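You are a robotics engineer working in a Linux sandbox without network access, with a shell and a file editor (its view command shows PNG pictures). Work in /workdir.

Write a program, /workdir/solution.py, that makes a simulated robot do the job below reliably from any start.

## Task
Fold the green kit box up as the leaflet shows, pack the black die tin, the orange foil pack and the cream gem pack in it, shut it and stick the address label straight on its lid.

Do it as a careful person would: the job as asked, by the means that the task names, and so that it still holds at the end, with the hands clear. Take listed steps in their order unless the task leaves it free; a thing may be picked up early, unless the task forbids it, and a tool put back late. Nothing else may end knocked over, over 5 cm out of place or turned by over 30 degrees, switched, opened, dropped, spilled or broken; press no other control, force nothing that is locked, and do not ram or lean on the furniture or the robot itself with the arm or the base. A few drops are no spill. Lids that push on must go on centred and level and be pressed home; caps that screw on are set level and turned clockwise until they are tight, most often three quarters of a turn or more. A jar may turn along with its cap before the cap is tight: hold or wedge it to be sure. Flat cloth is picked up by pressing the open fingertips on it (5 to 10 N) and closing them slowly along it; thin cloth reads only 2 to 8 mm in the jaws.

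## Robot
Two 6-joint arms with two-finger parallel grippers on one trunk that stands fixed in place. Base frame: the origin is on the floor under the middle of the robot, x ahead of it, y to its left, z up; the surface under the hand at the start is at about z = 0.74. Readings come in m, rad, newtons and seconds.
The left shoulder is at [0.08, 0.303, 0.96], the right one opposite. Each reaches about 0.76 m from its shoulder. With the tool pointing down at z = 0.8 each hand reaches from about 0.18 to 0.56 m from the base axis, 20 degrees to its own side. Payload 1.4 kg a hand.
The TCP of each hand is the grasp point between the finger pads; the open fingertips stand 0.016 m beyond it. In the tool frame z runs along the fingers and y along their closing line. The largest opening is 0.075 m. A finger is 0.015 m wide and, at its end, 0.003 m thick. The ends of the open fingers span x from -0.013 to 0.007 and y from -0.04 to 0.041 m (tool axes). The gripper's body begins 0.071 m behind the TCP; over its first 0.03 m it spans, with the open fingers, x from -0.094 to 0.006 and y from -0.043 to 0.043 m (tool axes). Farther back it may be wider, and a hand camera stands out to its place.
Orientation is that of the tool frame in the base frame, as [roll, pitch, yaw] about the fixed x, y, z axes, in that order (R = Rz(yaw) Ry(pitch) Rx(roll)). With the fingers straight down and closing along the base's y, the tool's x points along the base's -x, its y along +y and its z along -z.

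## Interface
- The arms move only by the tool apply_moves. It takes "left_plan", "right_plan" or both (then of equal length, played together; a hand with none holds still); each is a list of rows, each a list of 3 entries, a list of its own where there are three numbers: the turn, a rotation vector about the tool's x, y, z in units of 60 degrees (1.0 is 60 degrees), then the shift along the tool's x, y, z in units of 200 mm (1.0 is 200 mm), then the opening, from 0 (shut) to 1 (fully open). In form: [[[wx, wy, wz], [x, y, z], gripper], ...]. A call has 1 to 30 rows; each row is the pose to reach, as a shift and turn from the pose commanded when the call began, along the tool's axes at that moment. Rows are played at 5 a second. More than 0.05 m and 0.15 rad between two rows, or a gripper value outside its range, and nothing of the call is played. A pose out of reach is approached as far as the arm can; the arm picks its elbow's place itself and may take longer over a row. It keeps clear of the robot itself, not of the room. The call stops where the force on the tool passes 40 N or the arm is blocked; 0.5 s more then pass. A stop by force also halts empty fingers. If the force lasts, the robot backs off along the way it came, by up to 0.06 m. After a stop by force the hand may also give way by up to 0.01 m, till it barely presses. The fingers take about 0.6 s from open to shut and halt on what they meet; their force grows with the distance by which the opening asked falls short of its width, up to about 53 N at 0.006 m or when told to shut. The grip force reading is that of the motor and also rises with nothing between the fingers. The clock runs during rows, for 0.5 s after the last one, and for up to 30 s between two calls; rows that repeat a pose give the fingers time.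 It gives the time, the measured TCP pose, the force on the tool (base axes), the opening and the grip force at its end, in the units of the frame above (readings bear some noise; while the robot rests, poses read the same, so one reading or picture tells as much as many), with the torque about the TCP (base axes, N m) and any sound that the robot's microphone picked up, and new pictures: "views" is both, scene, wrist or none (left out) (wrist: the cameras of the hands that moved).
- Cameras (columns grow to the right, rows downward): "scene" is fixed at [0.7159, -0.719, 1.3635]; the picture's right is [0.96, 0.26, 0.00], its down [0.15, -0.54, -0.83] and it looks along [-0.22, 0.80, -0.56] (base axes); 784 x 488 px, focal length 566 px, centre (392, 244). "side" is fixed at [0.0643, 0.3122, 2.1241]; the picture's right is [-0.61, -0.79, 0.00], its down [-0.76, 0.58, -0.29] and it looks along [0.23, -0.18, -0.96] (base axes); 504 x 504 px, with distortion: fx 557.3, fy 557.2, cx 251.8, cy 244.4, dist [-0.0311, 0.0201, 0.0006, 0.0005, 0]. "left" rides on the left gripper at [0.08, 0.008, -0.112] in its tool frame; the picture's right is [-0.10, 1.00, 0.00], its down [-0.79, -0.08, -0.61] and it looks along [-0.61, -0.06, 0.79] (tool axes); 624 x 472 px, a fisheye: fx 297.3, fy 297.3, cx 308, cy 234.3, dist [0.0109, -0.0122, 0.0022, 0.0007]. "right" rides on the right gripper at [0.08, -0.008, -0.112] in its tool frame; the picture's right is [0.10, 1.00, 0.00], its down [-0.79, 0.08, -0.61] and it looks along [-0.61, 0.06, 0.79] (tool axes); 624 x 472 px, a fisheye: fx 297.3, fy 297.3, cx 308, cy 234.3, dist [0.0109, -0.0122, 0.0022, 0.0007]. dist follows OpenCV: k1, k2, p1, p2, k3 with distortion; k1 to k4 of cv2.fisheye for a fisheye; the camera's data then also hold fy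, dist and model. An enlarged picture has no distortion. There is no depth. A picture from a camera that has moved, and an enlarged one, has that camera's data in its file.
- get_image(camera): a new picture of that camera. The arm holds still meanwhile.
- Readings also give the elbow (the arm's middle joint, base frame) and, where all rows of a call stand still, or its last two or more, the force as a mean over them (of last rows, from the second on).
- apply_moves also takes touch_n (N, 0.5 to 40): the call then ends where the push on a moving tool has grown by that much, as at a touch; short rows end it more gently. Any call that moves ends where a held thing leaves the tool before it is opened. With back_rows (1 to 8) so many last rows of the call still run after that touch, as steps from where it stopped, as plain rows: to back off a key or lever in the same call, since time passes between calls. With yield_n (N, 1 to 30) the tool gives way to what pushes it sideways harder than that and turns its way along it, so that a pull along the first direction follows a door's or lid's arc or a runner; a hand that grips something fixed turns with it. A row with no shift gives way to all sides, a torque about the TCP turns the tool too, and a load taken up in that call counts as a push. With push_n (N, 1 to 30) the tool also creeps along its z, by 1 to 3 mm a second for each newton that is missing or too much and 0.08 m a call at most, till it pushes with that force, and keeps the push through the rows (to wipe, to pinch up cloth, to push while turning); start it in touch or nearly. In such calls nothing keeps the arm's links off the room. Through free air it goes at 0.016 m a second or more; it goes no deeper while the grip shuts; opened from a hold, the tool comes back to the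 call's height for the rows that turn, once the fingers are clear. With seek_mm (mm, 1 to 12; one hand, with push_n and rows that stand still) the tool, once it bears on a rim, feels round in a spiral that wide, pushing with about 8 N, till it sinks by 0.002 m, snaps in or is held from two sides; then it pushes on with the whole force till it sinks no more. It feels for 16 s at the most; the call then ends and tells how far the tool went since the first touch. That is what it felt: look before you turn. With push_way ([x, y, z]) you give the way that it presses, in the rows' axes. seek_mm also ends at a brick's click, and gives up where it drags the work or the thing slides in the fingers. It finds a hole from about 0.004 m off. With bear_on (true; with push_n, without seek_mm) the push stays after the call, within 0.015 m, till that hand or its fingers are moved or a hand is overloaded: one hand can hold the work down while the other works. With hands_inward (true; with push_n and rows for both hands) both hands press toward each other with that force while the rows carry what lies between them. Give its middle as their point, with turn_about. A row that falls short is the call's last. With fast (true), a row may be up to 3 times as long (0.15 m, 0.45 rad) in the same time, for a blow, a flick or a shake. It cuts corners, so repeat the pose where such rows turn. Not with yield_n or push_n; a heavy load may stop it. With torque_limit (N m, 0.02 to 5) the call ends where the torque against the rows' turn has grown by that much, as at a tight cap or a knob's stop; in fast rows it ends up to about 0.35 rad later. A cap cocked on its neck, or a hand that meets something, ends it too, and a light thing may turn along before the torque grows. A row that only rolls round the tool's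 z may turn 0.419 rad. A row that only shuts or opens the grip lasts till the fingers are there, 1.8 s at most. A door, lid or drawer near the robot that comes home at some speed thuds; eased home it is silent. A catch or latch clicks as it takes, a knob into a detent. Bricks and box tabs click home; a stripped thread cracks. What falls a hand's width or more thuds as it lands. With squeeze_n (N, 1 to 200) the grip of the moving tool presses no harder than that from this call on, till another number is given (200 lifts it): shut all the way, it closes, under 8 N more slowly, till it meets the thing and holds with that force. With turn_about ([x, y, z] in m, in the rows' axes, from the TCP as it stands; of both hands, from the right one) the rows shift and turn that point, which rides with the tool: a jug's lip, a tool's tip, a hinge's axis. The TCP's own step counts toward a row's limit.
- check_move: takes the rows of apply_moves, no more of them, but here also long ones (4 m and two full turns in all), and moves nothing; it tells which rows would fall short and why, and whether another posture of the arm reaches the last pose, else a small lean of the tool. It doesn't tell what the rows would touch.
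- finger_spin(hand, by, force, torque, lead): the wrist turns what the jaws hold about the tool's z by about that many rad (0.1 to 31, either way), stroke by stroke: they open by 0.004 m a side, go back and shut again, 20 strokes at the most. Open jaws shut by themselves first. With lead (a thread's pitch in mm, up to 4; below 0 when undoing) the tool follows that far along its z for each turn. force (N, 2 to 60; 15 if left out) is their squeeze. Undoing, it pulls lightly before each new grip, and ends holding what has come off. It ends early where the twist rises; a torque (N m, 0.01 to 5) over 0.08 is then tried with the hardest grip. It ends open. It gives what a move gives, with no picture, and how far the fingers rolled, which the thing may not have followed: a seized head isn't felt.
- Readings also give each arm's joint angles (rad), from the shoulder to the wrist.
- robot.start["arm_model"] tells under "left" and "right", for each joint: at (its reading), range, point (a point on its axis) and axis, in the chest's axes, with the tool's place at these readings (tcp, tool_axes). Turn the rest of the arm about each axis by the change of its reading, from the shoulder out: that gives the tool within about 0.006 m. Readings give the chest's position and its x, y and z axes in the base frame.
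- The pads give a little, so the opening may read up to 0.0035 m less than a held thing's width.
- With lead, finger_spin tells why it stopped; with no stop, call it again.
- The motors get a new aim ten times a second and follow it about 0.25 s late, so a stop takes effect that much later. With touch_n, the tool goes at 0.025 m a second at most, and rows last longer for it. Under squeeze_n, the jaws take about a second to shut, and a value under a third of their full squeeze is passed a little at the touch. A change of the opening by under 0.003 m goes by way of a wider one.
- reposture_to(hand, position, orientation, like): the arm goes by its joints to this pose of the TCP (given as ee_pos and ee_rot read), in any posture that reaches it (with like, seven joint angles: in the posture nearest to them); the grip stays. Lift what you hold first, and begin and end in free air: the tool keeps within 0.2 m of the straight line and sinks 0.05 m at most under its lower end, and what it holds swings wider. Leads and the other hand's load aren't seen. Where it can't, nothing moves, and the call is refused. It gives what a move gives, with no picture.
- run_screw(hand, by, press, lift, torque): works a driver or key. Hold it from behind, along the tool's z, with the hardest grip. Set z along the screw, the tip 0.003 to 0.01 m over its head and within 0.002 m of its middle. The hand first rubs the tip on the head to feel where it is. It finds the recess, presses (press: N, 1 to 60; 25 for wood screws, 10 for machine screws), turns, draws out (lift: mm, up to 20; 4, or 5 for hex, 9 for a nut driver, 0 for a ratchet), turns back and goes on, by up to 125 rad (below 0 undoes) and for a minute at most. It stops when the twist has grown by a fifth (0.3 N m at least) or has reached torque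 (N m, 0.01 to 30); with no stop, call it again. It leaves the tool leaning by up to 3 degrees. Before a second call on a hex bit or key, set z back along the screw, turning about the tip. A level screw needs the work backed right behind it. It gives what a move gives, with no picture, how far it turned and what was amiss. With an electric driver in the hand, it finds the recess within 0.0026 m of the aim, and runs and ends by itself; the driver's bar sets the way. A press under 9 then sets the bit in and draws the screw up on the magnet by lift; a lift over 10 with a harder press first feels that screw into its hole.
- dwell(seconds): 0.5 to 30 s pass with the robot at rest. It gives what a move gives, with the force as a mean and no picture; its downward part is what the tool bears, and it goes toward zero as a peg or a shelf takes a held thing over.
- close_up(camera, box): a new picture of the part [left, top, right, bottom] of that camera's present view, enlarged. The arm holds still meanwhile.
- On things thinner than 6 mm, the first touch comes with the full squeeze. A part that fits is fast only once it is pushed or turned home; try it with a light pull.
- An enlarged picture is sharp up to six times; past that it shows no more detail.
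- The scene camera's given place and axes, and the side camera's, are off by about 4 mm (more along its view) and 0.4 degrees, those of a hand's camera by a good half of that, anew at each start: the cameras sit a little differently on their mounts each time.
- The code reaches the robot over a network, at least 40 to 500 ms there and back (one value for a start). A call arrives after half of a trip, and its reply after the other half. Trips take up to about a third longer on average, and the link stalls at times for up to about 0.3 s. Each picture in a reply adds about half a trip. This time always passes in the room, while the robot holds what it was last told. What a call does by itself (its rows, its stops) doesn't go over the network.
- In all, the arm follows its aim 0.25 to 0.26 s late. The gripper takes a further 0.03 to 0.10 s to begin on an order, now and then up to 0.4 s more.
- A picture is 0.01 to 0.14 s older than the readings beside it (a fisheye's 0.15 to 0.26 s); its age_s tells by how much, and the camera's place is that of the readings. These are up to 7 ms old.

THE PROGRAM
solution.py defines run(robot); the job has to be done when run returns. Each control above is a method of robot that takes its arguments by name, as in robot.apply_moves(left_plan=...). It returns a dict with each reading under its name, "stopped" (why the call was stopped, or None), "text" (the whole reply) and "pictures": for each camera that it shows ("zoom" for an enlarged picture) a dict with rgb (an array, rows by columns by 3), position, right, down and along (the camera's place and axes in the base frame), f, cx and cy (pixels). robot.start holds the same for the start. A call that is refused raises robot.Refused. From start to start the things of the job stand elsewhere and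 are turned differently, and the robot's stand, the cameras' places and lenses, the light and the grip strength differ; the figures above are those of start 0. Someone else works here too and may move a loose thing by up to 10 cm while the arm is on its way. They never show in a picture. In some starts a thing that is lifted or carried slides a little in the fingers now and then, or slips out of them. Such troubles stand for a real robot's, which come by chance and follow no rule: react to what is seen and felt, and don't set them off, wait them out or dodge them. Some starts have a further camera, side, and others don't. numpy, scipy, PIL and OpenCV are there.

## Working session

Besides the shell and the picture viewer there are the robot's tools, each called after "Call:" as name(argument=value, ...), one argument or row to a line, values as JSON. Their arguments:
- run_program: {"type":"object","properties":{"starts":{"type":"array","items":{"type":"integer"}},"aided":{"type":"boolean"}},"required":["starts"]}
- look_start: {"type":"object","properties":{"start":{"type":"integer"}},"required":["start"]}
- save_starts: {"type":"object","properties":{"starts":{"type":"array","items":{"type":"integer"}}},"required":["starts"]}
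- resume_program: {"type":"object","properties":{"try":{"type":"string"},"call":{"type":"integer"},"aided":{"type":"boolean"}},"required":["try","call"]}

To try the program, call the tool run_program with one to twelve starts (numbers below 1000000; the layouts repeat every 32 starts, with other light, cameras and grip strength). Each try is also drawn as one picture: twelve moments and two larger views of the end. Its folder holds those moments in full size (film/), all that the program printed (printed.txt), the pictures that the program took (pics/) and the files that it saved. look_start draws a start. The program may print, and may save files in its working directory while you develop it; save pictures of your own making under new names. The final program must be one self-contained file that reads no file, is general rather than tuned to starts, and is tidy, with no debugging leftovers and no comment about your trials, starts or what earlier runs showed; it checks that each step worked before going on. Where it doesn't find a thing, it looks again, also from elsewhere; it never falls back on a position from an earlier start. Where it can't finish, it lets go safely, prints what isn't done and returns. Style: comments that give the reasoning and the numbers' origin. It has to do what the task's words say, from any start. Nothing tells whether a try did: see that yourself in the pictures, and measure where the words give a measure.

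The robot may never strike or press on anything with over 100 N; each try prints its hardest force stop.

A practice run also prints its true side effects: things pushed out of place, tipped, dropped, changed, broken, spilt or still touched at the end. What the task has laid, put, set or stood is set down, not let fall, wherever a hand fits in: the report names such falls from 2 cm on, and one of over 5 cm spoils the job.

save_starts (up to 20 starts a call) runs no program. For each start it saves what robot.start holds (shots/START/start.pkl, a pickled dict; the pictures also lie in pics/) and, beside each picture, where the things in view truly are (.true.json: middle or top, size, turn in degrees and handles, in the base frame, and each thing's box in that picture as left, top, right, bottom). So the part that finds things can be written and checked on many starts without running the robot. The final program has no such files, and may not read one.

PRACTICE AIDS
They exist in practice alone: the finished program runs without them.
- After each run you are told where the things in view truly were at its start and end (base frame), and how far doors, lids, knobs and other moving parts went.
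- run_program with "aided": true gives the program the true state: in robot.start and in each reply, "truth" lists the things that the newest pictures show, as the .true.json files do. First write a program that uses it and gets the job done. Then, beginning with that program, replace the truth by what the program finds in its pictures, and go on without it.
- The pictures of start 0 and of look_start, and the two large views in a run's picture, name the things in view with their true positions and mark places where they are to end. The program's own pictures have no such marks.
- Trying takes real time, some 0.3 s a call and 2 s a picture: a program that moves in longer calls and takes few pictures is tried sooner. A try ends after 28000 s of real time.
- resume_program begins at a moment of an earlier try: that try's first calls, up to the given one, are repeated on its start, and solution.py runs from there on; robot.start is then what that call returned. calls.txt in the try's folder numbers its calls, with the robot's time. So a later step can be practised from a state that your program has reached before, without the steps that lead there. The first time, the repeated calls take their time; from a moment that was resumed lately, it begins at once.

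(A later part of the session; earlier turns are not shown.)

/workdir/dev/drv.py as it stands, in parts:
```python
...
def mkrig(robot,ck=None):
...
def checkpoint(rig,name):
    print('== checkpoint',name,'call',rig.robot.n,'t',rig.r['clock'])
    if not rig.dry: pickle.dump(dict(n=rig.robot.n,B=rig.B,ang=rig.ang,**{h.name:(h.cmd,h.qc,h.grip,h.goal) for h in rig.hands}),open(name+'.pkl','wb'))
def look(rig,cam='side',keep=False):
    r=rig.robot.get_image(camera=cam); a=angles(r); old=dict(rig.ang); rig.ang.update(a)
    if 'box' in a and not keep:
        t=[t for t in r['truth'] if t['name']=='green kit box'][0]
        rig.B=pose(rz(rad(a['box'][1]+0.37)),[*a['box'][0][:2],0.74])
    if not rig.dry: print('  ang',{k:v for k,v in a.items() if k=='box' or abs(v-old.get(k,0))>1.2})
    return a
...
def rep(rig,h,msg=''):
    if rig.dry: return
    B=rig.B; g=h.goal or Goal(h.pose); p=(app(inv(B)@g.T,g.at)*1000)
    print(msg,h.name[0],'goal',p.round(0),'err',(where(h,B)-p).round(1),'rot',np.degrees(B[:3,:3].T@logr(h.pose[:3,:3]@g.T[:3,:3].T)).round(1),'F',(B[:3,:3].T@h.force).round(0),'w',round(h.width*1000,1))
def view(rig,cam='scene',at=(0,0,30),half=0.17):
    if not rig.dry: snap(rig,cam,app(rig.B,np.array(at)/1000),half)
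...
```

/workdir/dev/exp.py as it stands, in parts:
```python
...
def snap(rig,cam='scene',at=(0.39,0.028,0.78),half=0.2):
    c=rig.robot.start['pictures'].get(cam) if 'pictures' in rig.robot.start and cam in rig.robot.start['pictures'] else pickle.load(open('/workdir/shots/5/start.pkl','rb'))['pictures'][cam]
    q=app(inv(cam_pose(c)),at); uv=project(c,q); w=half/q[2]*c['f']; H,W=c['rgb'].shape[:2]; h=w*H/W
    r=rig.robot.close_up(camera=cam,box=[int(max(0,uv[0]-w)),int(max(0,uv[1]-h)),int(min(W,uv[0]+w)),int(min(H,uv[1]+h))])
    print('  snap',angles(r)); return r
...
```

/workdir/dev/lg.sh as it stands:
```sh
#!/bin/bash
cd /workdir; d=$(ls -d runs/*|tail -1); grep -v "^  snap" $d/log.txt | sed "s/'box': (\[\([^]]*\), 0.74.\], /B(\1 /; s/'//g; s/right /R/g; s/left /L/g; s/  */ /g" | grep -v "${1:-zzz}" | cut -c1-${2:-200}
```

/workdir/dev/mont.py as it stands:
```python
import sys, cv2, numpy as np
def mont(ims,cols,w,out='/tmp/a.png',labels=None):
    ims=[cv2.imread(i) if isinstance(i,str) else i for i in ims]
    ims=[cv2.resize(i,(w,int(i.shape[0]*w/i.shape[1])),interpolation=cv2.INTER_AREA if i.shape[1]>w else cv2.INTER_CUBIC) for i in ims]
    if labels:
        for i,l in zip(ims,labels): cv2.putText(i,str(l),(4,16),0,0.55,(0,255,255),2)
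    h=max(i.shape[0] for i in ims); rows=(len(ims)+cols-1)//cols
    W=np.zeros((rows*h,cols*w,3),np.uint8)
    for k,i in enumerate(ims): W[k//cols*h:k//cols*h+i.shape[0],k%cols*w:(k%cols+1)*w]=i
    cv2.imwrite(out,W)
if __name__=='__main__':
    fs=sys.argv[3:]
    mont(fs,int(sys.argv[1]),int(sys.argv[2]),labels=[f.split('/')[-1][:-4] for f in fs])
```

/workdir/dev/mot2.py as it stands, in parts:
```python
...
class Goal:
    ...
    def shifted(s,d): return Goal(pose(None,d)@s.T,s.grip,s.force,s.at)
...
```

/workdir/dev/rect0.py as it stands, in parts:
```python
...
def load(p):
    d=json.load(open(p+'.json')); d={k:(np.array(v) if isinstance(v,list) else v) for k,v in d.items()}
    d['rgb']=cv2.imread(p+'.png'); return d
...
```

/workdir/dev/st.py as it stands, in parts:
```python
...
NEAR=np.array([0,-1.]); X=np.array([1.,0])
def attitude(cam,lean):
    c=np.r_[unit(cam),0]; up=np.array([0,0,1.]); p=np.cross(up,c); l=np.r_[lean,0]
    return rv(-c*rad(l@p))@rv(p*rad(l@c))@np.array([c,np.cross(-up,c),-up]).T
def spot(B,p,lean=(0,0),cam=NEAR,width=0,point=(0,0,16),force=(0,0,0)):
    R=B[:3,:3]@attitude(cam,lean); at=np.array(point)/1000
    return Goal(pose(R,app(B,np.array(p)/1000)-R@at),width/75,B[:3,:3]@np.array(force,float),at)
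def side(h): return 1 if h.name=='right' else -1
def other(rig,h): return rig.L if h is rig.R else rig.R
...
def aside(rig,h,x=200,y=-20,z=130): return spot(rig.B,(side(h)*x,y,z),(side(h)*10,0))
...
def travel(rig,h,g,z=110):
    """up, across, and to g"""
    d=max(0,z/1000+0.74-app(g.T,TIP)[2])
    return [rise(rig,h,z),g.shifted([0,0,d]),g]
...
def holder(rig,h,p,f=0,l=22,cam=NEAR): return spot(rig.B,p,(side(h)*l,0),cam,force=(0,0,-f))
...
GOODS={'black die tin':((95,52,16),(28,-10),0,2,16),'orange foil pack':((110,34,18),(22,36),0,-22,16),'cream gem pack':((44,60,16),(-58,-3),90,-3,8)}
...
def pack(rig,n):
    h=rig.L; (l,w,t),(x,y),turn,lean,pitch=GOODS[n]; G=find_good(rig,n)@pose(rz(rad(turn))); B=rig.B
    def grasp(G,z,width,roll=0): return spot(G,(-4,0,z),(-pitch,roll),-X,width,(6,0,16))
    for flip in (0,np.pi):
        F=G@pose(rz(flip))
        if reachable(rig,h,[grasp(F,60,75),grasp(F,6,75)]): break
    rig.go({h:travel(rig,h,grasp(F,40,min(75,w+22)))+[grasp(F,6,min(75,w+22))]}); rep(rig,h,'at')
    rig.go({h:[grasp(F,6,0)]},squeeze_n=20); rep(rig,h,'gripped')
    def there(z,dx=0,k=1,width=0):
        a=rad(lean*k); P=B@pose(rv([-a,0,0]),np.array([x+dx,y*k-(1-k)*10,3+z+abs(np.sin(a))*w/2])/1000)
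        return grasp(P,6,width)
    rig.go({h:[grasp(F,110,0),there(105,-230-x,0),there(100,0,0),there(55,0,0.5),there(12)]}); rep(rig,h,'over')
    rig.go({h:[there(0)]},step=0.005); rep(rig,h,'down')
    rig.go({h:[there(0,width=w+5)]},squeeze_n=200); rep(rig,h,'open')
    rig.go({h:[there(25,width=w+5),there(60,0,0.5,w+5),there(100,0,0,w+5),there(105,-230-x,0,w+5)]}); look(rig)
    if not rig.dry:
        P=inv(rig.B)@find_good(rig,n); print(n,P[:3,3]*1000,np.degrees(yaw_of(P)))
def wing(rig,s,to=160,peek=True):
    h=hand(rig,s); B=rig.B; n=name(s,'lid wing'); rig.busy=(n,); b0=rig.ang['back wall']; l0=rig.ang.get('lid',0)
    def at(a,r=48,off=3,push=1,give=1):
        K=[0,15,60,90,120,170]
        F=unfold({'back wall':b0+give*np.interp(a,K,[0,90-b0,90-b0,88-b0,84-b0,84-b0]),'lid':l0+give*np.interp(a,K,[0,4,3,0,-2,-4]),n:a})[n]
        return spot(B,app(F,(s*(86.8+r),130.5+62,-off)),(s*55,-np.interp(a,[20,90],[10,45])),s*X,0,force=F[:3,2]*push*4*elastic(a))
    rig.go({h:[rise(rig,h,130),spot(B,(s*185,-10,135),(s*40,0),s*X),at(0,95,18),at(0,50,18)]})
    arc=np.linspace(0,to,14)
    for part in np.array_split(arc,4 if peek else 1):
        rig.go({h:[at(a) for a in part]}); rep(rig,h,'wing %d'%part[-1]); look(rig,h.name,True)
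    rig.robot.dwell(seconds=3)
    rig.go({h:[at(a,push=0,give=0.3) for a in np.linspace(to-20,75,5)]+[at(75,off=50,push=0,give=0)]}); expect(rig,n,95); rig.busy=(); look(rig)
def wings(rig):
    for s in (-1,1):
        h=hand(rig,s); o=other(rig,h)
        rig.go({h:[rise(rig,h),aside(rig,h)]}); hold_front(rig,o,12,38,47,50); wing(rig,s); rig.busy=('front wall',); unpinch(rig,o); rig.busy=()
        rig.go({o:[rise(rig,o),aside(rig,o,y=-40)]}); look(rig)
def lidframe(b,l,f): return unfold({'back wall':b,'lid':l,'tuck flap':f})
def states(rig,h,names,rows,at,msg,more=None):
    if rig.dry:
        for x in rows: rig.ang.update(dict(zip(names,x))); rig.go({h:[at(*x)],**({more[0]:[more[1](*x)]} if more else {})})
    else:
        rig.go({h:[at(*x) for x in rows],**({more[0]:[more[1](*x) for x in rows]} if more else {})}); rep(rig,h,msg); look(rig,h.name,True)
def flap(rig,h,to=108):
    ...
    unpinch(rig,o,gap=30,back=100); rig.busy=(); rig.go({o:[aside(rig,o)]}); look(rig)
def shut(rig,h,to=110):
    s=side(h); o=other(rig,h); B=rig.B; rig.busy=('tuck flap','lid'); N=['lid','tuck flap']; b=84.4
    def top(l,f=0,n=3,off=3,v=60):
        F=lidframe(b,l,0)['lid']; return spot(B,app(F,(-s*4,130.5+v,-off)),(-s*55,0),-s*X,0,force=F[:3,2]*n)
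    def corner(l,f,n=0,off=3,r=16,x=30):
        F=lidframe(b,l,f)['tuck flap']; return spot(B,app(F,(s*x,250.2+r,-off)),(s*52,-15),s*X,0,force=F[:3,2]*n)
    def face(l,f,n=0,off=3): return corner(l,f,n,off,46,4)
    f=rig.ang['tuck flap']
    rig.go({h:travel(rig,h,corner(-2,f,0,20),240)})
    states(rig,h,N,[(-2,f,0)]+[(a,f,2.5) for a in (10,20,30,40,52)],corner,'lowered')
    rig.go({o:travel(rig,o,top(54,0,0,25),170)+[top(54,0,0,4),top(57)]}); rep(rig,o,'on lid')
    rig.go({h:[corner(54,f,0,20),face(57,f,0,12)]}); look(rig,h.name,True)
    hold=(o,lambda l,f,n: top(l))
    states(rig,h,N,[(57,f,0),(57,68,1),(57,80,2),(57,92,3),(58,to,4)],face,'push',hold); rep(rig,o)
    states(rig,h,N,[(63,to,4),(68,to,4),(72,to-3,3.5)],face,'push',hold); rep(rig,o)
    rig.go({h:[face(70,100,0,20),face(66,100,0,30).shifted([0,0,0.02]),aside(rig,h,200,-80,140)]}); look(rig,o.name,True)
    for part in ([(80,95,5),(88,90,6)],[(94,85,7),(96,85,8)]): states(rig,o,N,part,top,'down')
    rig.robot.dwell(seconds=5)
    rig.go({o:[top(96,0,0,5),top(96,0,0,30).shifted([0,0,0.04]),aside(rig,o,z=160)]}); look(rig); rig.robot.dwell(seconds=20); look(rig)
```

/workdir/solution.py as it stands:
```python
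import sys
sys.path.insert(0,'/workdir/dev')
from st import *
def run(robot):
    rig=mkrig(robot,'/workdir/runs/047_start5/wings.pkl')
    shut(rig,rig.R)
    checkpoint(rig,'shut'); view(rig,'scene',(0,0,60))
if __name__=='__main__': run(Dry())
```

Call:
resume_program(
  try="047_start5",
  call=255,
  aided=true,
)

```text
start 5: the program ran to its end; ended at 573 s after 22 calls; force stops 0; side effects: none; picture: runs/051_start5/film.png
truly, at the start (base frame, m): green kit box middle [0.387, 0.028, 0.741], turned -84.0 degrees; black die tin middle [0.506, 0.355, 0.757], turned -84.0 degrees; green kit box inside top [0.391, 0.028, 0.743], turned -84.0 degrees; orange foil pack middle [0.411, 0.351, 0.758], turned -87.0 degrees; cream gem pack middle [0.321, 0.347, 0.757], turned -91.0 degrees; address label middle [0.447, -0.397, 0.815], turned -86.0 degrees; label feeder middle [0.485, -0.394, 0.777], turned -86.0 degrees; green kit box left inner wall middle [0.365, 0.235, 0.741], turned to 0.0 degrees (shut 90.0, open 0.0); green kit box left wall top middle [0.369, 0.198, 0.741], turned to 0.0 degrees (shut 90.0, open 0.0); green kit box left outer wall middle [0.373, 0.16, 0.741], turned to 0.0 degrees (shut 90.0, open 0.0); green kit box left front ear middle [0.28, 0.14, 0.741], turned to -0.0 degrees (shut 90.0, open 0.0); kit goods board middle [0.411, 0.351, 0.744], turned -87.0 degrees; green kit box left back ear middle [0.469, 0.16, 0.741], turned to 0.0 degrees (shut 90.0, open 0.0); green kit box right inner wall middle [0.409, -0.179, 0.741], turned to 0.0 degrees (shut 90.0, open 0.0); green kit box front wall middle [0.292, 0.018, 0.741], turned to 0.0 degrees (shut 90.0, open 0.0); green kit box right wall top middle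 [0.405, -0.142, 0.741], turned to 0.0 degrees (shut 90.0, open 0.0)
truly, at the end (base frame, m): green kit box middle [0.408, -0.001, 0.741], turned -86.0 degrees; black die tin middle [0.389, -0.023, 0.751], turned -87.0 degrees; green kit box inside top [0.412, -0.001, 0.743], turned -86.0 degrees; orange foil pack middle [0.449, -0.016, 0.752], turned -85.0 degrees; cream gem pack middle [0.402, 0.061, 0.751], turned -177.0 degrees; address label middle [0.447, -0.397, 0.815], turned -86.0 degrees; green kit box left lid wing middle [0.407, 0.084, 0.83], turned to 94.8 degrees (shut 90.0, open 0.0); green kit box left wall top middle [0.401, 0.094, 0.811], turned to 89.6 degrees (shut 90.0, open 0.0); green kit box left outer wall middle [0.4, 0.097, 0.776], turned to 89.6 degrees (shut 90.0, open 0.0); green kit box right wall top middle [0.415, -0.096, 0.811], turned to 89.9 degrees (shut 90.0, open 0.0); green kit box left front ear middle [0.367, 0.091, 0.775], turned to 89.5 degrees (shut 90.0, open 0.0); green kit box right lid wing middle [0.42, -0.085, 0.83], turned to 96.7 degrees (shut 90.0, open 0.0); green kit box right front ear middle [0.382, -0.099, 0.775], turned to 89.5 degrees (shut 90.0, open 0.0); green kit box left inner wall middle [0.401, 0.09, 0.777], turned to 89.8 degrees (shut 90.0, open 0.0); green kit box left back ear middle [0.438, 0.097, 0.777], turned to 89.5 degrees (shut 90.0, open 0.0); green kit box right outer wall middle [0.416, -0.099, 0.776], turned to 89.6 degrees (shut 90.0, open 0.0)
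truly, parts that move: green kit box left inner wall turns from 90 (shut) to 0 (open) degrees: 0 at the start, 0 to 89.8 on the way, 89.8 at the end; green kit box left wall top turns from 90 (shut) to 0 (open) degrees: 0 at the start, 0 to 89.7 on the way, 89.6 at the end; green kit box left outer wall turns from 90 (shut) to 0 (open) degrees: 0 at the start, 0 to 89.6 on the way, 89.6 at the end; green kit box left front ear turns from 90 (shut) to 0 (open) degrees: -0 at the start, -0 to 89.5 on the way, 89.5 at the end; green kit box left back ear turns from 90 (shut) to 0 (open) degrees: 0 at the start, 0 to 89.5 on the way, 89.5 at the end; green kit box right inner wall turns from 90 (shut) to 0 (open) degrees: 0 at the start, 0 to 89.5 on the way, 89.5 at the end; green kit box front wall turns from 90 (shut) to 0 (open) degrees: 0 at the start, 0 to 90.3 on the way, 90.3 at the end; green kit box right wall top turns from 90 (shut) to 0 (open) degrees: 0 at the start, 0 to 90 on the way, 89.9 at the end
```

```bash
cd /workdir && dev/lg.sh 'zzz' 160; d=$(ls -d runs/*|tail -1); python dev/mont.py 1 700 $d/pics/*zoom.png
```

```text
lowered r goal [ 30. -35. 153.] err [-1. 1.1 -1.8] rot [-0. 0.4 0.6] F [-1. 3. 2.] w 0.0
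 ang {B(0.387, -0.003 -90.0, 0), tuck flap: 61.7, lid: 54.3}
 gap 0 [1, 0]
on lid l goal [ -4. 24. 111.] err [-0.9 1.1 -0.7] rot [ 0.4 -0.1 0.1] F [-0. 3. 2.] w 0.0
 gap -5 [1, 0]
 ang {B(0.387, -0.003 -90.0, 0), lid: 57.2, tuck flap: 57.7}
 gap -8 [1, 0]
push r goal [ 4. -45. 101.] err [ 2.9 3.2 -1.9] rot [ 0.6 -0.4 -0.7] F [ 1. -5. 2.] w 0.0
 ang {B(0.405, -0.003 -86.0, 0), tuck flap: 84.0, lid: 70.6}
 l goal [ -4. 23. 110.] err [-2.5 -3. -2.4] rot [-0.8 0.4 0.1] F [0. 2. 1.] w 0.0
 gap -14 [0, 1]
push r goal [ 4. -51. 73.] err [1. 4.9 2.6] rot [ 1.2 0.1 -0.3] F [ 2. -5. 4.] w 0.0
 ang {B(0.408, -0.002 -86.0, 0), tuck flap: 76.3, lid: 80.4}
 l goal [-4. 15. 98.] err [-1.3 -2.5 -0.3] rot [-0.8 0.1 0.2] F [-0. 1. 2.] w 0.0
 gap -5 [1, 0]
 ang {B(0.408, -0.002 -86.0, 0), tuck flap: 57.6}
down l goal [-4. 9. 83.] err [0.5 5.2 4. ] rot [ 0.9 -0.7 0. ] F [-0. 2. 8.] w 0.0
 ang {B(0.408, -0.002 -86.0, 0), lid: 87.3}
down l goal [-4. 8. 74.] err [ 5.5 11.9 9.6] rot [ 3.1 -2.1 -0.4] F [-1. 1. 12.] w 0.0
 ang {B(0.408, -0.002 -86.0, 0)}
 ang {B(0.408, -0.001 -86.0, 0)}
 ang {B(0.408, -0.001 -86.0, 0)}
== checkpoint shut call 276 t 549.8
```

```bash
cd /workdir
python - <<'E'
s=open('/workdir/dev/st.py').read()
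a=s.index("def shut(rig")
s=s[:a]+'''def shut(rig,h,to=110):
    s=side(h); o=other(rig,h); B=rig.B; rig.busy=('tuck flap','lid'); N=['lid','tuck flap']; b=84.4; w=66; y0=26
    def top(l,f=0,n=20,up=0):
        a=180-b-l; z=70.1+(68.7-y0+5)*np.tan(rad(a))+1.5/cd(a); lean=np.degrees(np.arcsin((z-72)/w)); sg=-s*np.sign(attitude(NEAR,(0,0))[0,1])
        return spot(B,(-s*95,y0,72+up),(-s*lean,-8),NEAR,w,(2,sg*(w/2+1),16),(0,0,-n))
    def corner(l,f,n=0,off=3,r=16,x=30):
        F=lidframe(b,l,f)['tuck flap']; return spot(B,app(F,(s*x,250.2+r,-off)),(s*52,-15),s*X,0,force=F[:3,2]*n)
    def face(l,f,n=0,off=3): return corner(l,f,n,off,46,-30)
    f=rig.ang['tuck flap']
    rig.go({h:travel(rig,h,corner(-2,f,0,20),240)})
    states(rig,h,N,[(-2,f,0)]+[(a,f,2.5) for a in (10,20,30,40,52,59)],corner,'lowered')
    rig.go({o:travel(rig,o,top(57,0,0,20),150)}); rig.go({o:[top(57,0,0,2),top(57,0,10),top(57)]},step=0.007); rep(rig,o,'on lid')
    rig.go({h:[corner(57,f,0,20),corner(57,f,0,12,46),face(57,f,0,12)]}); look(rig,h.name,True)
    hold=(o,lambda l,f,n: top(l))
    states(rig,h,N,[(57,f,0),(57,68,1),(57,80,2.5),(57,92,3.5),(58,to,5)],face,'push',hold); rep(rig,o)
    states(rig,h,N,[(63,to,5),(68,to,5),(72,to-3,4.5)],face,'push',hold); rep(rig,o)
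    rig.go({h:[face(70,100,0,20),face(66,100,0,30).shifted([0,0,0.02]),aside(rig,h,200,-80,140)]}); look(rig,o.name,True)
    for part in ([(80,95),(88,90)],[(94,85),(98,85)],[(102,85)]): states(rig,o,N,part,top,'down')
    rig.robot.dwell(seconds=5)
    rig.go({o:[top(96,0,0,5),top(96,0,0,70),aside(rig,o,z=160)]}); look(rig); rig.robot.dwell(seconds=20); print(look(rig))
'''
open('/workdir/dev/st.py','w').write(s)
E
python solution.py 2>&1 | tail -30 | cut -c1-200
```

```text
  call 265 shut 253 left {'tip/left back ear': 4, 'tip/left outer wall': 1, 'tip/left wall top': 0, 'tip/left inner wall': 1}
  call 268 states 227 left {'tip/left back ear': 4, 'tip/left outer wall': 1, 'tip/left wall top': 0, 'tip/left inner wall': 1}
  call 269 states 227 left {'tip/left back ear': 4, 'tip/left outer wall': 1, 'tip/left wall top': 0, 'tip/left inner wall': 1}
  call 270 states 227 left {'tip/left back ear': 4, 'tip/left outer wall': 1, 'tip/left wall top': 0, 'tip/left inner wall': 1}
  call 271 states 227 left {'tip/left back ear': 4, 'tip/left outer wall': 1, 'tip/left wall top': 0, 'tip/left inner wall': 1}
    gap 11 [13, 1]
  call 272 states 227 left {'tip/left back ear': 4, 'tip/left outer wall': 1, 'tip/left wall top': 0, 'tip/left inner wall': 1}
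    gap 7 [13, 1]
  call 273 states 227 left {'tip/left back ear': 4, 'tip/left outer wall': 1, 'tip/left wall top': 0, 'tip/left inner wall': 1}
    gap 6 [13, 1]
  call 274 states 227 left {'tip/left back ear': 4, 'tip/left outer wall': 1, 'tip/left wall top': 0, 'tip/left inner wall': 1}
    gap 8 [13, 1]
  call 275 states 227 right {'tip/front wall': 5}
  call 275 states 227 left {'tip/left back ear': 4, 'tip/left outer wall': 1, 'tip/left wall top': 0, 'tip/left inner wall': 1}
  call 278 states 227 left {'tip/left back ear': 4, 'tip/left outer wall': 1, 'tip/left wall top': 0, 'tip/left inner wall': 1}
  call 279 states 227 left {'tip/left back ear': 4, 'tip/left outer wall': 1, 'tip/left wall top': 0, 'tip/left inner wall': 1}
  call 280 states 227 left {'tip/left back ear': 4, 'tip/left outer wall': 1, 'tip/left wall top': 0, 'tip/left inner wall': 1}
  call 281 states 227 left {'tip/left back ear': 4, 'tip/left outer wall': 1, 'tip/left wall top': 0, 'tip/left inner wall': 1}
  call 282 states 227 left {'tip/left back ear': 4, 'tip/left outer wall': 1, 'tip/left wall top': 0, 'tip/left inner wall': 1}
  call 284 shut 261 left {'tip/left wall top': 4}
{}
== checkpoint shut call 287 t 0.0
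```

Call:
resume_program(
  try="047_start5",
  call=255,
  aided=true,
)

```text
start 5: the program ran to its end; ended at 573 s after 25 calls; force stops 0; side effects: none; picture: runs/052_start5/film.png
truly, at the start (base frame, m): green kit box middle [0.387, 0.028, 0.741], turned -84.0 degrees; black die tin middle [0.506, 0.355, 0.757], turned -84.0 degrees; green kit box inside top [0.391, 0.028, 0.743], turned -84.0 degrees; orange foil pack middle [0.411, 0.351, 0.758], turned -87.0 degrees; cream gem pack middle [0.321, 0.347, 0.757], turned -91.0 degrees; address label middle [0.447, -0.397, 0.815], turned -86.0 degrees; label feeder middle [0.485, -0.394, 0.777], turned -86.0 degrees; green kit box left inner wall middle [0.365, 0.235, 0.741], turned to 0.0 degrees (shut 90.0, open 0.0); green kit box left wall top middle [0.369, 0.198, 0.741], turned to 0.0 degrees (shut 90.0, open 0.0); green kit box left outer wall middle [0.373, 0.16, 0.741], turned to 0.0 degrees (shut 90.0, open 0.0); green kit box left front ear middle [0.28, 0.14, 0.741], turned to -0.0 degrees (shut 90.0, open 0.0); kit goods board middle [0.411, 0.351, 0.744], turned -87.0 degrees; green kit box left back ear middle [0.469, 0.16, 0.741], turned to 0.0 degrees (shut 90.0, open 0.0); green kit box right inner wall middle [0.409, -0.179, 0.741], turned to 0.0 degrees (shut 90.0, open 0.0); green kit box front wall middle [0.292, 0.018, 0.741], turned to 0.0 degrees (shut 90.0, open 0.0); green kit box right wall top middle [0.405, -0.142, 0.741], turned to 0.0 degrees (shut 90.0, open 0.0)
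truly, at the end (base frame, m): green kit box middle [0.389, -0.004, 0.741], turned -89.0 degrees; black die tin middle [0.37, -0.024, 0.751], turned -91.0 degrees; address label middle [0.447, -0.397, 0.815], turned -86.0 degrees; green kit box left wall top middle [0.388, 0.091, 0.811], turned to 89.6 degrees (shut 90.0, open 0.0); green kit box right wall top middle [0.39, -0.099, 0.811], turned to 89.8 degrees (shut 90.0, open 0.0); green kit box right front ear middle [0.355, -0.1, 0.776], turned to 89.5 degrees (shut 90.0, open 0.0); green kit box left lid wing middle [0.393, 0.079, 0.793], turned to 99.8 degrees (shut 90.0, open 0.0); green kit box left outer wall middle [0.388, 0.095, 0.776], turned to 89.6 degrees (shut 90.0, open 0.0); green kit box left front ear middle [0.353, 0.091, 0.776], turned to 89.5 degrees (shut 90.0, open 0.0); green kit box left inner wall middle [0.388, 0.087, 0.777], turned to 89.8 degrees (shut 90.0, open 0.0); green kit box right outer wall middle [0.39, -0.103, 0.776], turned to 89.6 degrees (shut 90.0, open 0.0); green kit box right lid wing middle [0.395, -0.088, 0.793], turned to 96.8 degrees (shut 90.0, open 0.0); green kit box left back ear middle [0.425, 0.092, 0.777], turned to 89.5 degrees (shut 90.0, open 0.0); green kit box right inner wall middle [0.39, -0.095, 0.777], turned to 89.6 degrees (shut 90.0, open 0.0); green kit box lid middle [0.398, -0.004, 0.819], turned to 87.6 degrees (shut 90.0, open 0.0); green kit box tuck flap middle [0.334, -0.005, 0.796], turned to 89.3 degrees (shut 90.0, open 0.0)
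truly, parts that move: green kit box left inner wall turns from 90 (shut) to 0 (open) degrees: 0 at the start, 0 to 89.8 on the way, 89.8 at the end; green kit box left wall top turns from 90 (shut) to 0 (open) degrees: 0 at the start, 0 to 89.7 on the way, 89.6 at the end; green kit box left outer wall turns from 90 (shut) to 0 (open) degrees: 0 at the start, 0 to 90.4 on the way, 89.6 at the end; green kit box left front ear turns from 90 (shut) to 0 (open) degrees: -0 at the start, -0 to 90 on the way, 89.5 at the end; green kit box left back ear turns from 90 (shut) to 0 (open) degrees: 0 at the start, 0 to 90.9 on the way, 89.5 at the end; green kit box right inner wall turns from 90 (shut) to 0 (open) degrees: 0 at the start, 0 to 89.6 on the way, 89.6 at the end; green kit box front wall turns from 90 (shut) to 0 (open) degrees: 0 at the start, 0 to 90.3 on the way, 87.1 at the end; green kit box right wall top turns from 90 (shut) to 0 (open) degrees: 0 at the start, 0 to 90 on the way, 89.8 at the end
```

```bash
cd /workdir && dev/lg.sh 'zzz' 400; d=$(ls -d runs/*|tail -1); python dev/mont.py 1 700 $d/pics/*zoom.png
```

```text
lowered r goal [ 30. -44. 140.] err [-0.3 0.9 -2.2] rot [-0.3 0.3 0.4] F [-1. 3. 1.] w 0.0
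 ang {B(0.387, -0.003 -90.0, 0), tuck flap: 61.7, lid: 61.6}
on lid l goal [-95. 26. 72.] err [-1.9 -1.8 -1.2] rot [ 0.1 0.6 -0. ] F [-1. 2. 18.] w 65.1
 ang {B(0.387, -0.003 -90.0, 0), tuck flap: 57.7, Lback ear: 90.8, lid: 55.6}
 gap 11 [13, 1]
push r goal [-30. -45. 101.] err [2.2 3.1 2.1] rot [ 1. -0. -0.6] F [ 2. -7. 2.] w 0.0
 ang {B(0.387, -0.003 -90.0, 0), tuck flap: 112.1}
 l goal [-95. 26. 72.] err [-1.3 -2.2 -1.3] rot [-0.4 0.4 0.1] F [-2. -1. 17.] w 65.5
 gap 6 [13, 1]
push r goal [-30. -51. 73.] err [1.5 0.2 0.8] rot [ 0.2 -0.5 -0.5] F [ 2. -4. 4.] w 0.0
 ang {B(0.389, -0.004 -89.0, 0), tuck flap: 104.4, lid: 70.8}
 l goal [-95. 26. 72.] err [-0.6 -1.9 -1.3] rot [-0.2 -0.5 -0.1] F [-2. -0. 19.] w 65.8
 ang {B(0.389, -0.004 -89.0, 0), tuck flap: 95.1, front wall: 87.1}
down l goal [-95. 26. 72.] err [ 0.4 -1.7 -1.3] rot [-0.4 -0.7 -0.3] F [-3. -1. 16.] w 66.0
 ang {B(0.389, -0.004 -89.0, 0), lid: 87.1, tuck flap: 89.7}
down l goal [-95. 26. 72.] err [ 1.4 -2.7 3.4] rot [-1.2 -1.8 -0.5] F [-8. -0. 27.] w 65.5
 ang {B(0.389, -0.004 -89.0, 0)}
down l goal [-95. 26. 72.] err [ 0.7 -3.9 4.3] rot [-1.7 -1.8 -0.8] F [-8. 1. 28.] w 65.3
 ang {B(0.389, -0.004 -89.0, 0)}
 ang {B(0.389, -0.004 -89.0, 0), Llid wing: 99.8}
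 ang {B(0.389, -0.004 -89.0, 0)}
{B(0.389, -0.004 -89.0, 0), Lwall top: 89.6, Rwall top: 89.8, Rfront ear: 89.5, Llid wing: 99.8, Louter wall: 89.6, Lfront ear: 89.5, Linner wall: 89.8, Router wall: 89.6, Rlid wing: 96.8, Rinner wall: 89.6}
== checkpoint shut call 279 t 549.5
```

View /tmp/a.png

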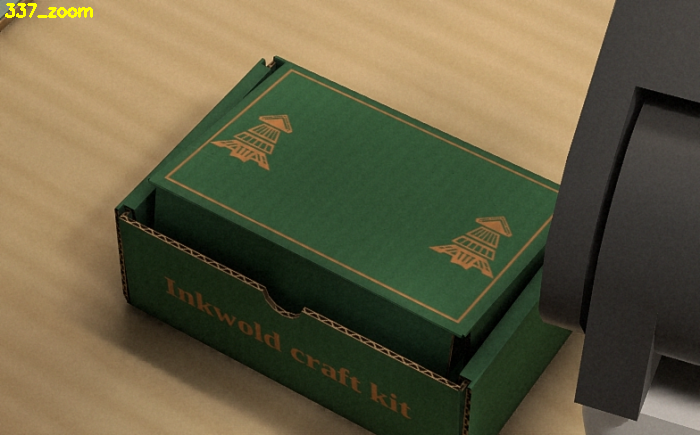

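```bash
cd /workdir
python - <<'E'
s=open('/workdir/dev/st.py').read()
a=s.index("GOODS={"); b=s.index("\n",a)
s=s[:a]+"GOODS={'black die tin':((95,52,16),(25,-15),0,0,16),'orange foil pack':((110,34,18),(18,37),0,-22,16),'cream gem pack':((44,60,16),(-50,-12),90,0,8)}"+s[b:]
s=s.replace("grasp(F,6,","grasp(F,8,").replace("grasp(P,6,","grasp(P,8,").replace("[there(0)]","[there(2)]").replace("there(0,width=w+5)","there(2,width=w+5)").replace("def wing(rig,s,to=160","def wing(rig,s,to=154")
s=s.replace("for part in ([(80,95),(88,90)],[(94,85),(98,85)],[(102,85)])","for part in ([(80,95),(88,90)],[(94,85),(98,85)])").replace("print(look(rig))","look(rig)")
open('/workdir/dev/st.py','w').write(s)
E
cat > solution.py <<'E'
import sys
sys.path.insert(0,'/workdir/dev')
from st import *
def run(robot):
    rig=mkrig(robot,'/workdir/runs/039_start5/tray.pkl')
    rig.go({rig.R:[aside(rig,rig.R,260,-20,130)]})
    for n in GOODS: pack(rig,n)
    checkpoint(rig,'packed'); view(rig,'side')
    flap(rig,rig.R); checkpoint(rig,'flap'); wings(rig); checkpoint(rig,'wings'); shut(rig,rig.R)
    checkpoint(rig,'shut'); view(rig,'scene',(0,0,60))
    if not rig.dry: snap(rig,'scene',(0.447,-0.397,0.815),0.09); snap(rig,'side',(0.447,-0.397,0.815),0.09)
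if __name__=='__main__': run(Dry())
E
python solution.py 2>&1 | grep -v "left wall top': 0" | cut -c1-200; cat shots/5/pics/000_scene.true.json | python -c "
import json,sys
d=json.load(sys.stdin); d=d if isinstance(d,list) else d['things']
for t in d:
    if 'label' in t['name']: print(t)"
```

```text
  call 179 pack 203 left {'finger/front wall': 0}
  call 193 pack 201 left {'arm/tuck flap': 3}
  call 194 pack 202 left {'arm/tuck flap': 2}
  call 195 pack 203 left {'finger/front wall': 0, 'arm/tuck flap': 2}
  call 196 pack 204 left {'arm/tuck flap': 4}
== checkpoint packed call 197 t 0.0
== checkpoint flap call 218 t 0.0
  call 231 wing 216 left {'finger/tuck flap': 2, 'tip/lid': 3}
  call 251 wing 216 right {'finger/tuck flap': 2, 'tip/lid': 3}
== checkpoint wings call 258 t 0.0
    gap 11 [13, 1]
    gap 7 [13, 1]
    gap 6 [13, 1]
    gap 8 [13, 1]
  call 286 shut 261 left {'tip/left wall top': 4}
== checkpoint shut call 289 t 0.0
{'name': 'address label', 'centre': [0.447, -0.397, 0.815], 'size': [0.06, 0.09, 0.0], 'yaw': -86.0, 'tilt': 0, 'foot_top_z': [0.814, 0.816], 'box': [634, 365, 689, 428]}
{'name': 'label feeder', 'centre': [0.485, -0.394, 0.777], 'size': [0.12, 0.118, 0.075], 'yaw': -86.0, 'tilt': 0, 'foot_top_z': [0.74, 0.815], 'box': [609, 345, 711, 451]}
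```

Call:
resume_program(
  try="039_start5",
  call=172,
  aided=true,
)

```text
start 5: the program ran to its end; ended at 571 s after 109 calls; force stops 0; side effects: none; picture: runs/053_start5/film.png
truly, at the start (base frame, m): green kit box middle [0.387, 0.028, 0.741], turned -84.0 degrees; black die tin middle [0.506, 0.355, 0.757], turned -84.0 degrees; green kit box inside top [0.391, 0.028, 0.743], turned -84.0 degrees; orange foil pack middle [0.411, 0.351, 0.758], turned -87.0 degrees; cream gem pack middle [0.321, 0.347, 0.757], turned -91.0 degrees; address label middle [0.447, -0.397, 0.815], turned -86.0 degrees; label feeder middle [0.485, -0.394, 0.777], turned -86.0 degrees; green kit box left inner wall middle [0.365, 0.235, 0.741], turned to 0.0 degrees (shut 90.0, open 0.0); green kit box left wall top middle [0.369, 0.198, 0.741], turned to 0.0 degrees (shut 90.0, open 0.0); green kit box left outer wall middle [0.373, 0.16, 0.741], turned to 0.0 degrees (shut 90.0, open 0.0); green kit box left front ear middle [0.28, 0.14, 0.741], turned to -0.0 degrees (shut 90.0, open 0.0); kit goods board middle [0.411, 0.351, 0.744], turned -87.0 degrees; green kit box left back ear middle [0.469, 0.16, 0.741], turned to 0.0 degrees (shut 90.0, open 0.0); green kit box right inner wall middle [0.409, -0.179, 0.741], turned to 0.0 degrees (shut 90.0, open 0.0); green kit box front wall middle [0.292, 0.018, 0.741], turned to 0.0 degrees (shut 90.0, open 0.0); green kit box right wall top middle [0.405, -0.142, 0.741], turned to 0.0 degrees (shut 90.0, open 0.0)
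truly, at the end (base frame, m): green kit box middle [0.391, -0.007, 0.741], turned -91.0 degrees; address label middle [0.447, -0.397, 0.815], turned -86.0 degrees; green kit box left wall top middle [0.393, 0.088, 0.811], turned to 89.7 degrees (shut 90.0, open 0.0); green kit box right wall top middle [0.389, -0.102, 0.811], turned to 89.8 degrees (shut 90.0, open 0.0); green kit box right front ear middle [0.355, -0.102, 0.775], turned to 89.5 degrees (shut 90.0, open 0.0); green kit box left outer wall middle [0.393, 0.091, 0.776], turned to 89.6 degrees (shut 90.0, open 0.0); green kit box right outer wall middle [0.389, -0.106, 0.776], turned to 89.6 degrees (shut 90.0, open 0.0); green kit box left lid wing middle [0.401, 0.08, 0.783], turned to 89.1 degrees (shut 90.0, open 0.0); green kit box left front ear middle [0.358, 0.089, 0.775], turned to 89.5 degrees (shut 90.0, open 0.0); green kit box left inner wall middle [0.393, 0.084, 0.777], turned to 89.7 degrees (shut 90.0, open 0.0); green kit box right inner wall middle [0.389, -0.098, 0.777], turned to 89.6 degrees (shut 90.0, open 0.0); green kit box right lid wing middle [0.398, -0.092, 0.783], turned to 94.5 degrees (shut 90.0, open 0.0); kit goods board middle [0.411, 0.351, 0.744], turned -87.0 degrees; green kit box lid middle [0.399, -0.007, 0.809], turned to 97.0 degrees (shut 90.0, open 0.0); green kit box front wall middle [0.329, -0.006, 0.776], turned to 89.1 degrees (shut 90.0, open 0.0); green kit box tuck flap middle [0.336, -0.006, 0.776], turned to 82.0 degrees (shut 90.0, open 0.0)
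truly, parts that move: green kit box left inner wall turns from 90 (shut) to 0 (open) degrees: 0 at the start, 0 to 89.7 on the way, 89.7 at the end; green kit box left wall top turns from 90 (shut) to 0 (open) degrees: 0 at the start, 0 to 90 on the way, 89.7 at the end; green kit box left outer wall turns from 90 (shut) to 0 (open) degrees: 0 at the start, 0 to 90.4 on the way, 89.6 at the end; green kit box left front ear turns from 90 (shut) to 0 (open) degrees: -0 at the start, -0 to 90 on the way, 89.5 at the end; green kit box left back ear turns from 90 (shut) to 0 (open) degrees: 0 at the start, 0 to 90 on the way, 89.5 at the end; green kit box right inner wall turns from 90 (shut) to 0 (open) degrees: 0 at the start, 0 to 89.6 on the way, 89.6 at the end; green kit box front wall turns from 90 (shut) to 0 (open) degrees: 0 at the start, 0 to 91.1 on the way, 89.1 at the end; green kit box right wall top turns from 90 (shut) to 0 (open) degrees: 0 at the start, 0 to 90.3 on the way, 89.8 at the end
```

```bash
cd /workdir && dev/lg.sh 'goal' 200; d=$(ls -d runs/*|tail -1); python dev/mont.py 2 600 $d/pics/*zoom.png
```

```text
 ang {B(0.386, 0.0 -92.0, 0)}
black die tin [20.2764 -9.4271 3. ] 0.6299999999999988
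 ang {B(0.388, 0.0 -92.0, 0)}
orange foil pack [15.8553 40.4674 3. ] -0.3699999999999982
 ang {B(0.387, 0.0 -92.0, 0)}
cream gem pack [-54.6933 -11.5604 3. ] -89.37
== checkpoint packed call 200 t 405.0
 ang {B(0.389, -0.005 -92.0, 0), lid: 5.6}
 ang {B(0.386, -0.005 -94.0, 0), Llid wing: 2.5, tuck flap: 39.6}
 ang {B(0.386, -0.005 -94.0, 0), tuck flap: 108.3}
 ang {B(0.385, -0.005 -93.0, 0), tuck flap: 57.1}
 ang {B(0.385, -0.005 -93.0, 0)}
== checkpoint flap call 216 t 438.4
 ang {B(0.386, -0.005 -93.0, 0)}
 ang {B(0.386, -0.005 -92.0, 1), Llid wing: 36.8}
 ang {B(0.386, -0.005 -92.0, 0), Llid wing: 87.4}
 ang {B(0.386, -0.006 -93.0, 0), Llid wing: 119.2, lid: -1.6}
 ang {B(0.386, -0.006 -93.0, 0), Llid wing: 150.6, lid: -5.1}
 ang {B(0.387, -0.006 -93.0, 0), Llid wing: 87.4}
 ang {B(0.387, -0.006 -93.0, 0)}
 ang {B(0.387, -0.006 -93.0, 0)}
 ang {B(0.387, -0.007 -93.0, 2), Rlid wing: 35.8, front wall: 91.1}
 ang {B(0.387, -0.007 -93.0, 1), Rlid wing: 84.7}
 ang {B(0.388, -0.006 -93.0, 1), Rlid wing: 123.2, lid: -0.7}
 ang {B(0.388, -0.006 -93.0, 0), Rlid wing: 162.9, lid: -5.0}
 ang {B(0.388, -0.006 -93.0, 0), Rlid wing: 94.7}
 ang {B(0.388, -0.006 -93.0, 0)}
== checkpoint wings call 256 t 510.7
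 ang {B(0.388, -0.006 -93.0, 0), tuck flap: 58.3, lid: 57.3}
 ang {B(0.388, -0.006 -93.0, 0), tuck flap: 61.4, lid: 47.3, back wall: 88.9}
 gap 10 [13, 1]
 ang {B(0.388, -0.006 -93.0, 0), tuck flap: 121.9}
 gap 6 [13, 1]
 ang {B(0.391, -0.007 -91.0, 0), tuck flap: 107.1, lid: 69.5, back wall: 84.5}
 ang {B(0.391, -0.007 -91.0, 0), tuck flap: 97.3, front wall: 89.2}
 ang {B(0.391, -0.007 -91.0, 0), lid: 86.8, tuck flap: 90.6}
 ang {B(0.391, -0.007 -91.0, 0), lid: 96.9, tuck flap: 82.1}
 ang {B(0.391, -0.007 -91.0, 0)}
 ang {B(0.391, -0.007 -91.0, 0)}
== checkpoint shut call 278 t 546.2
```

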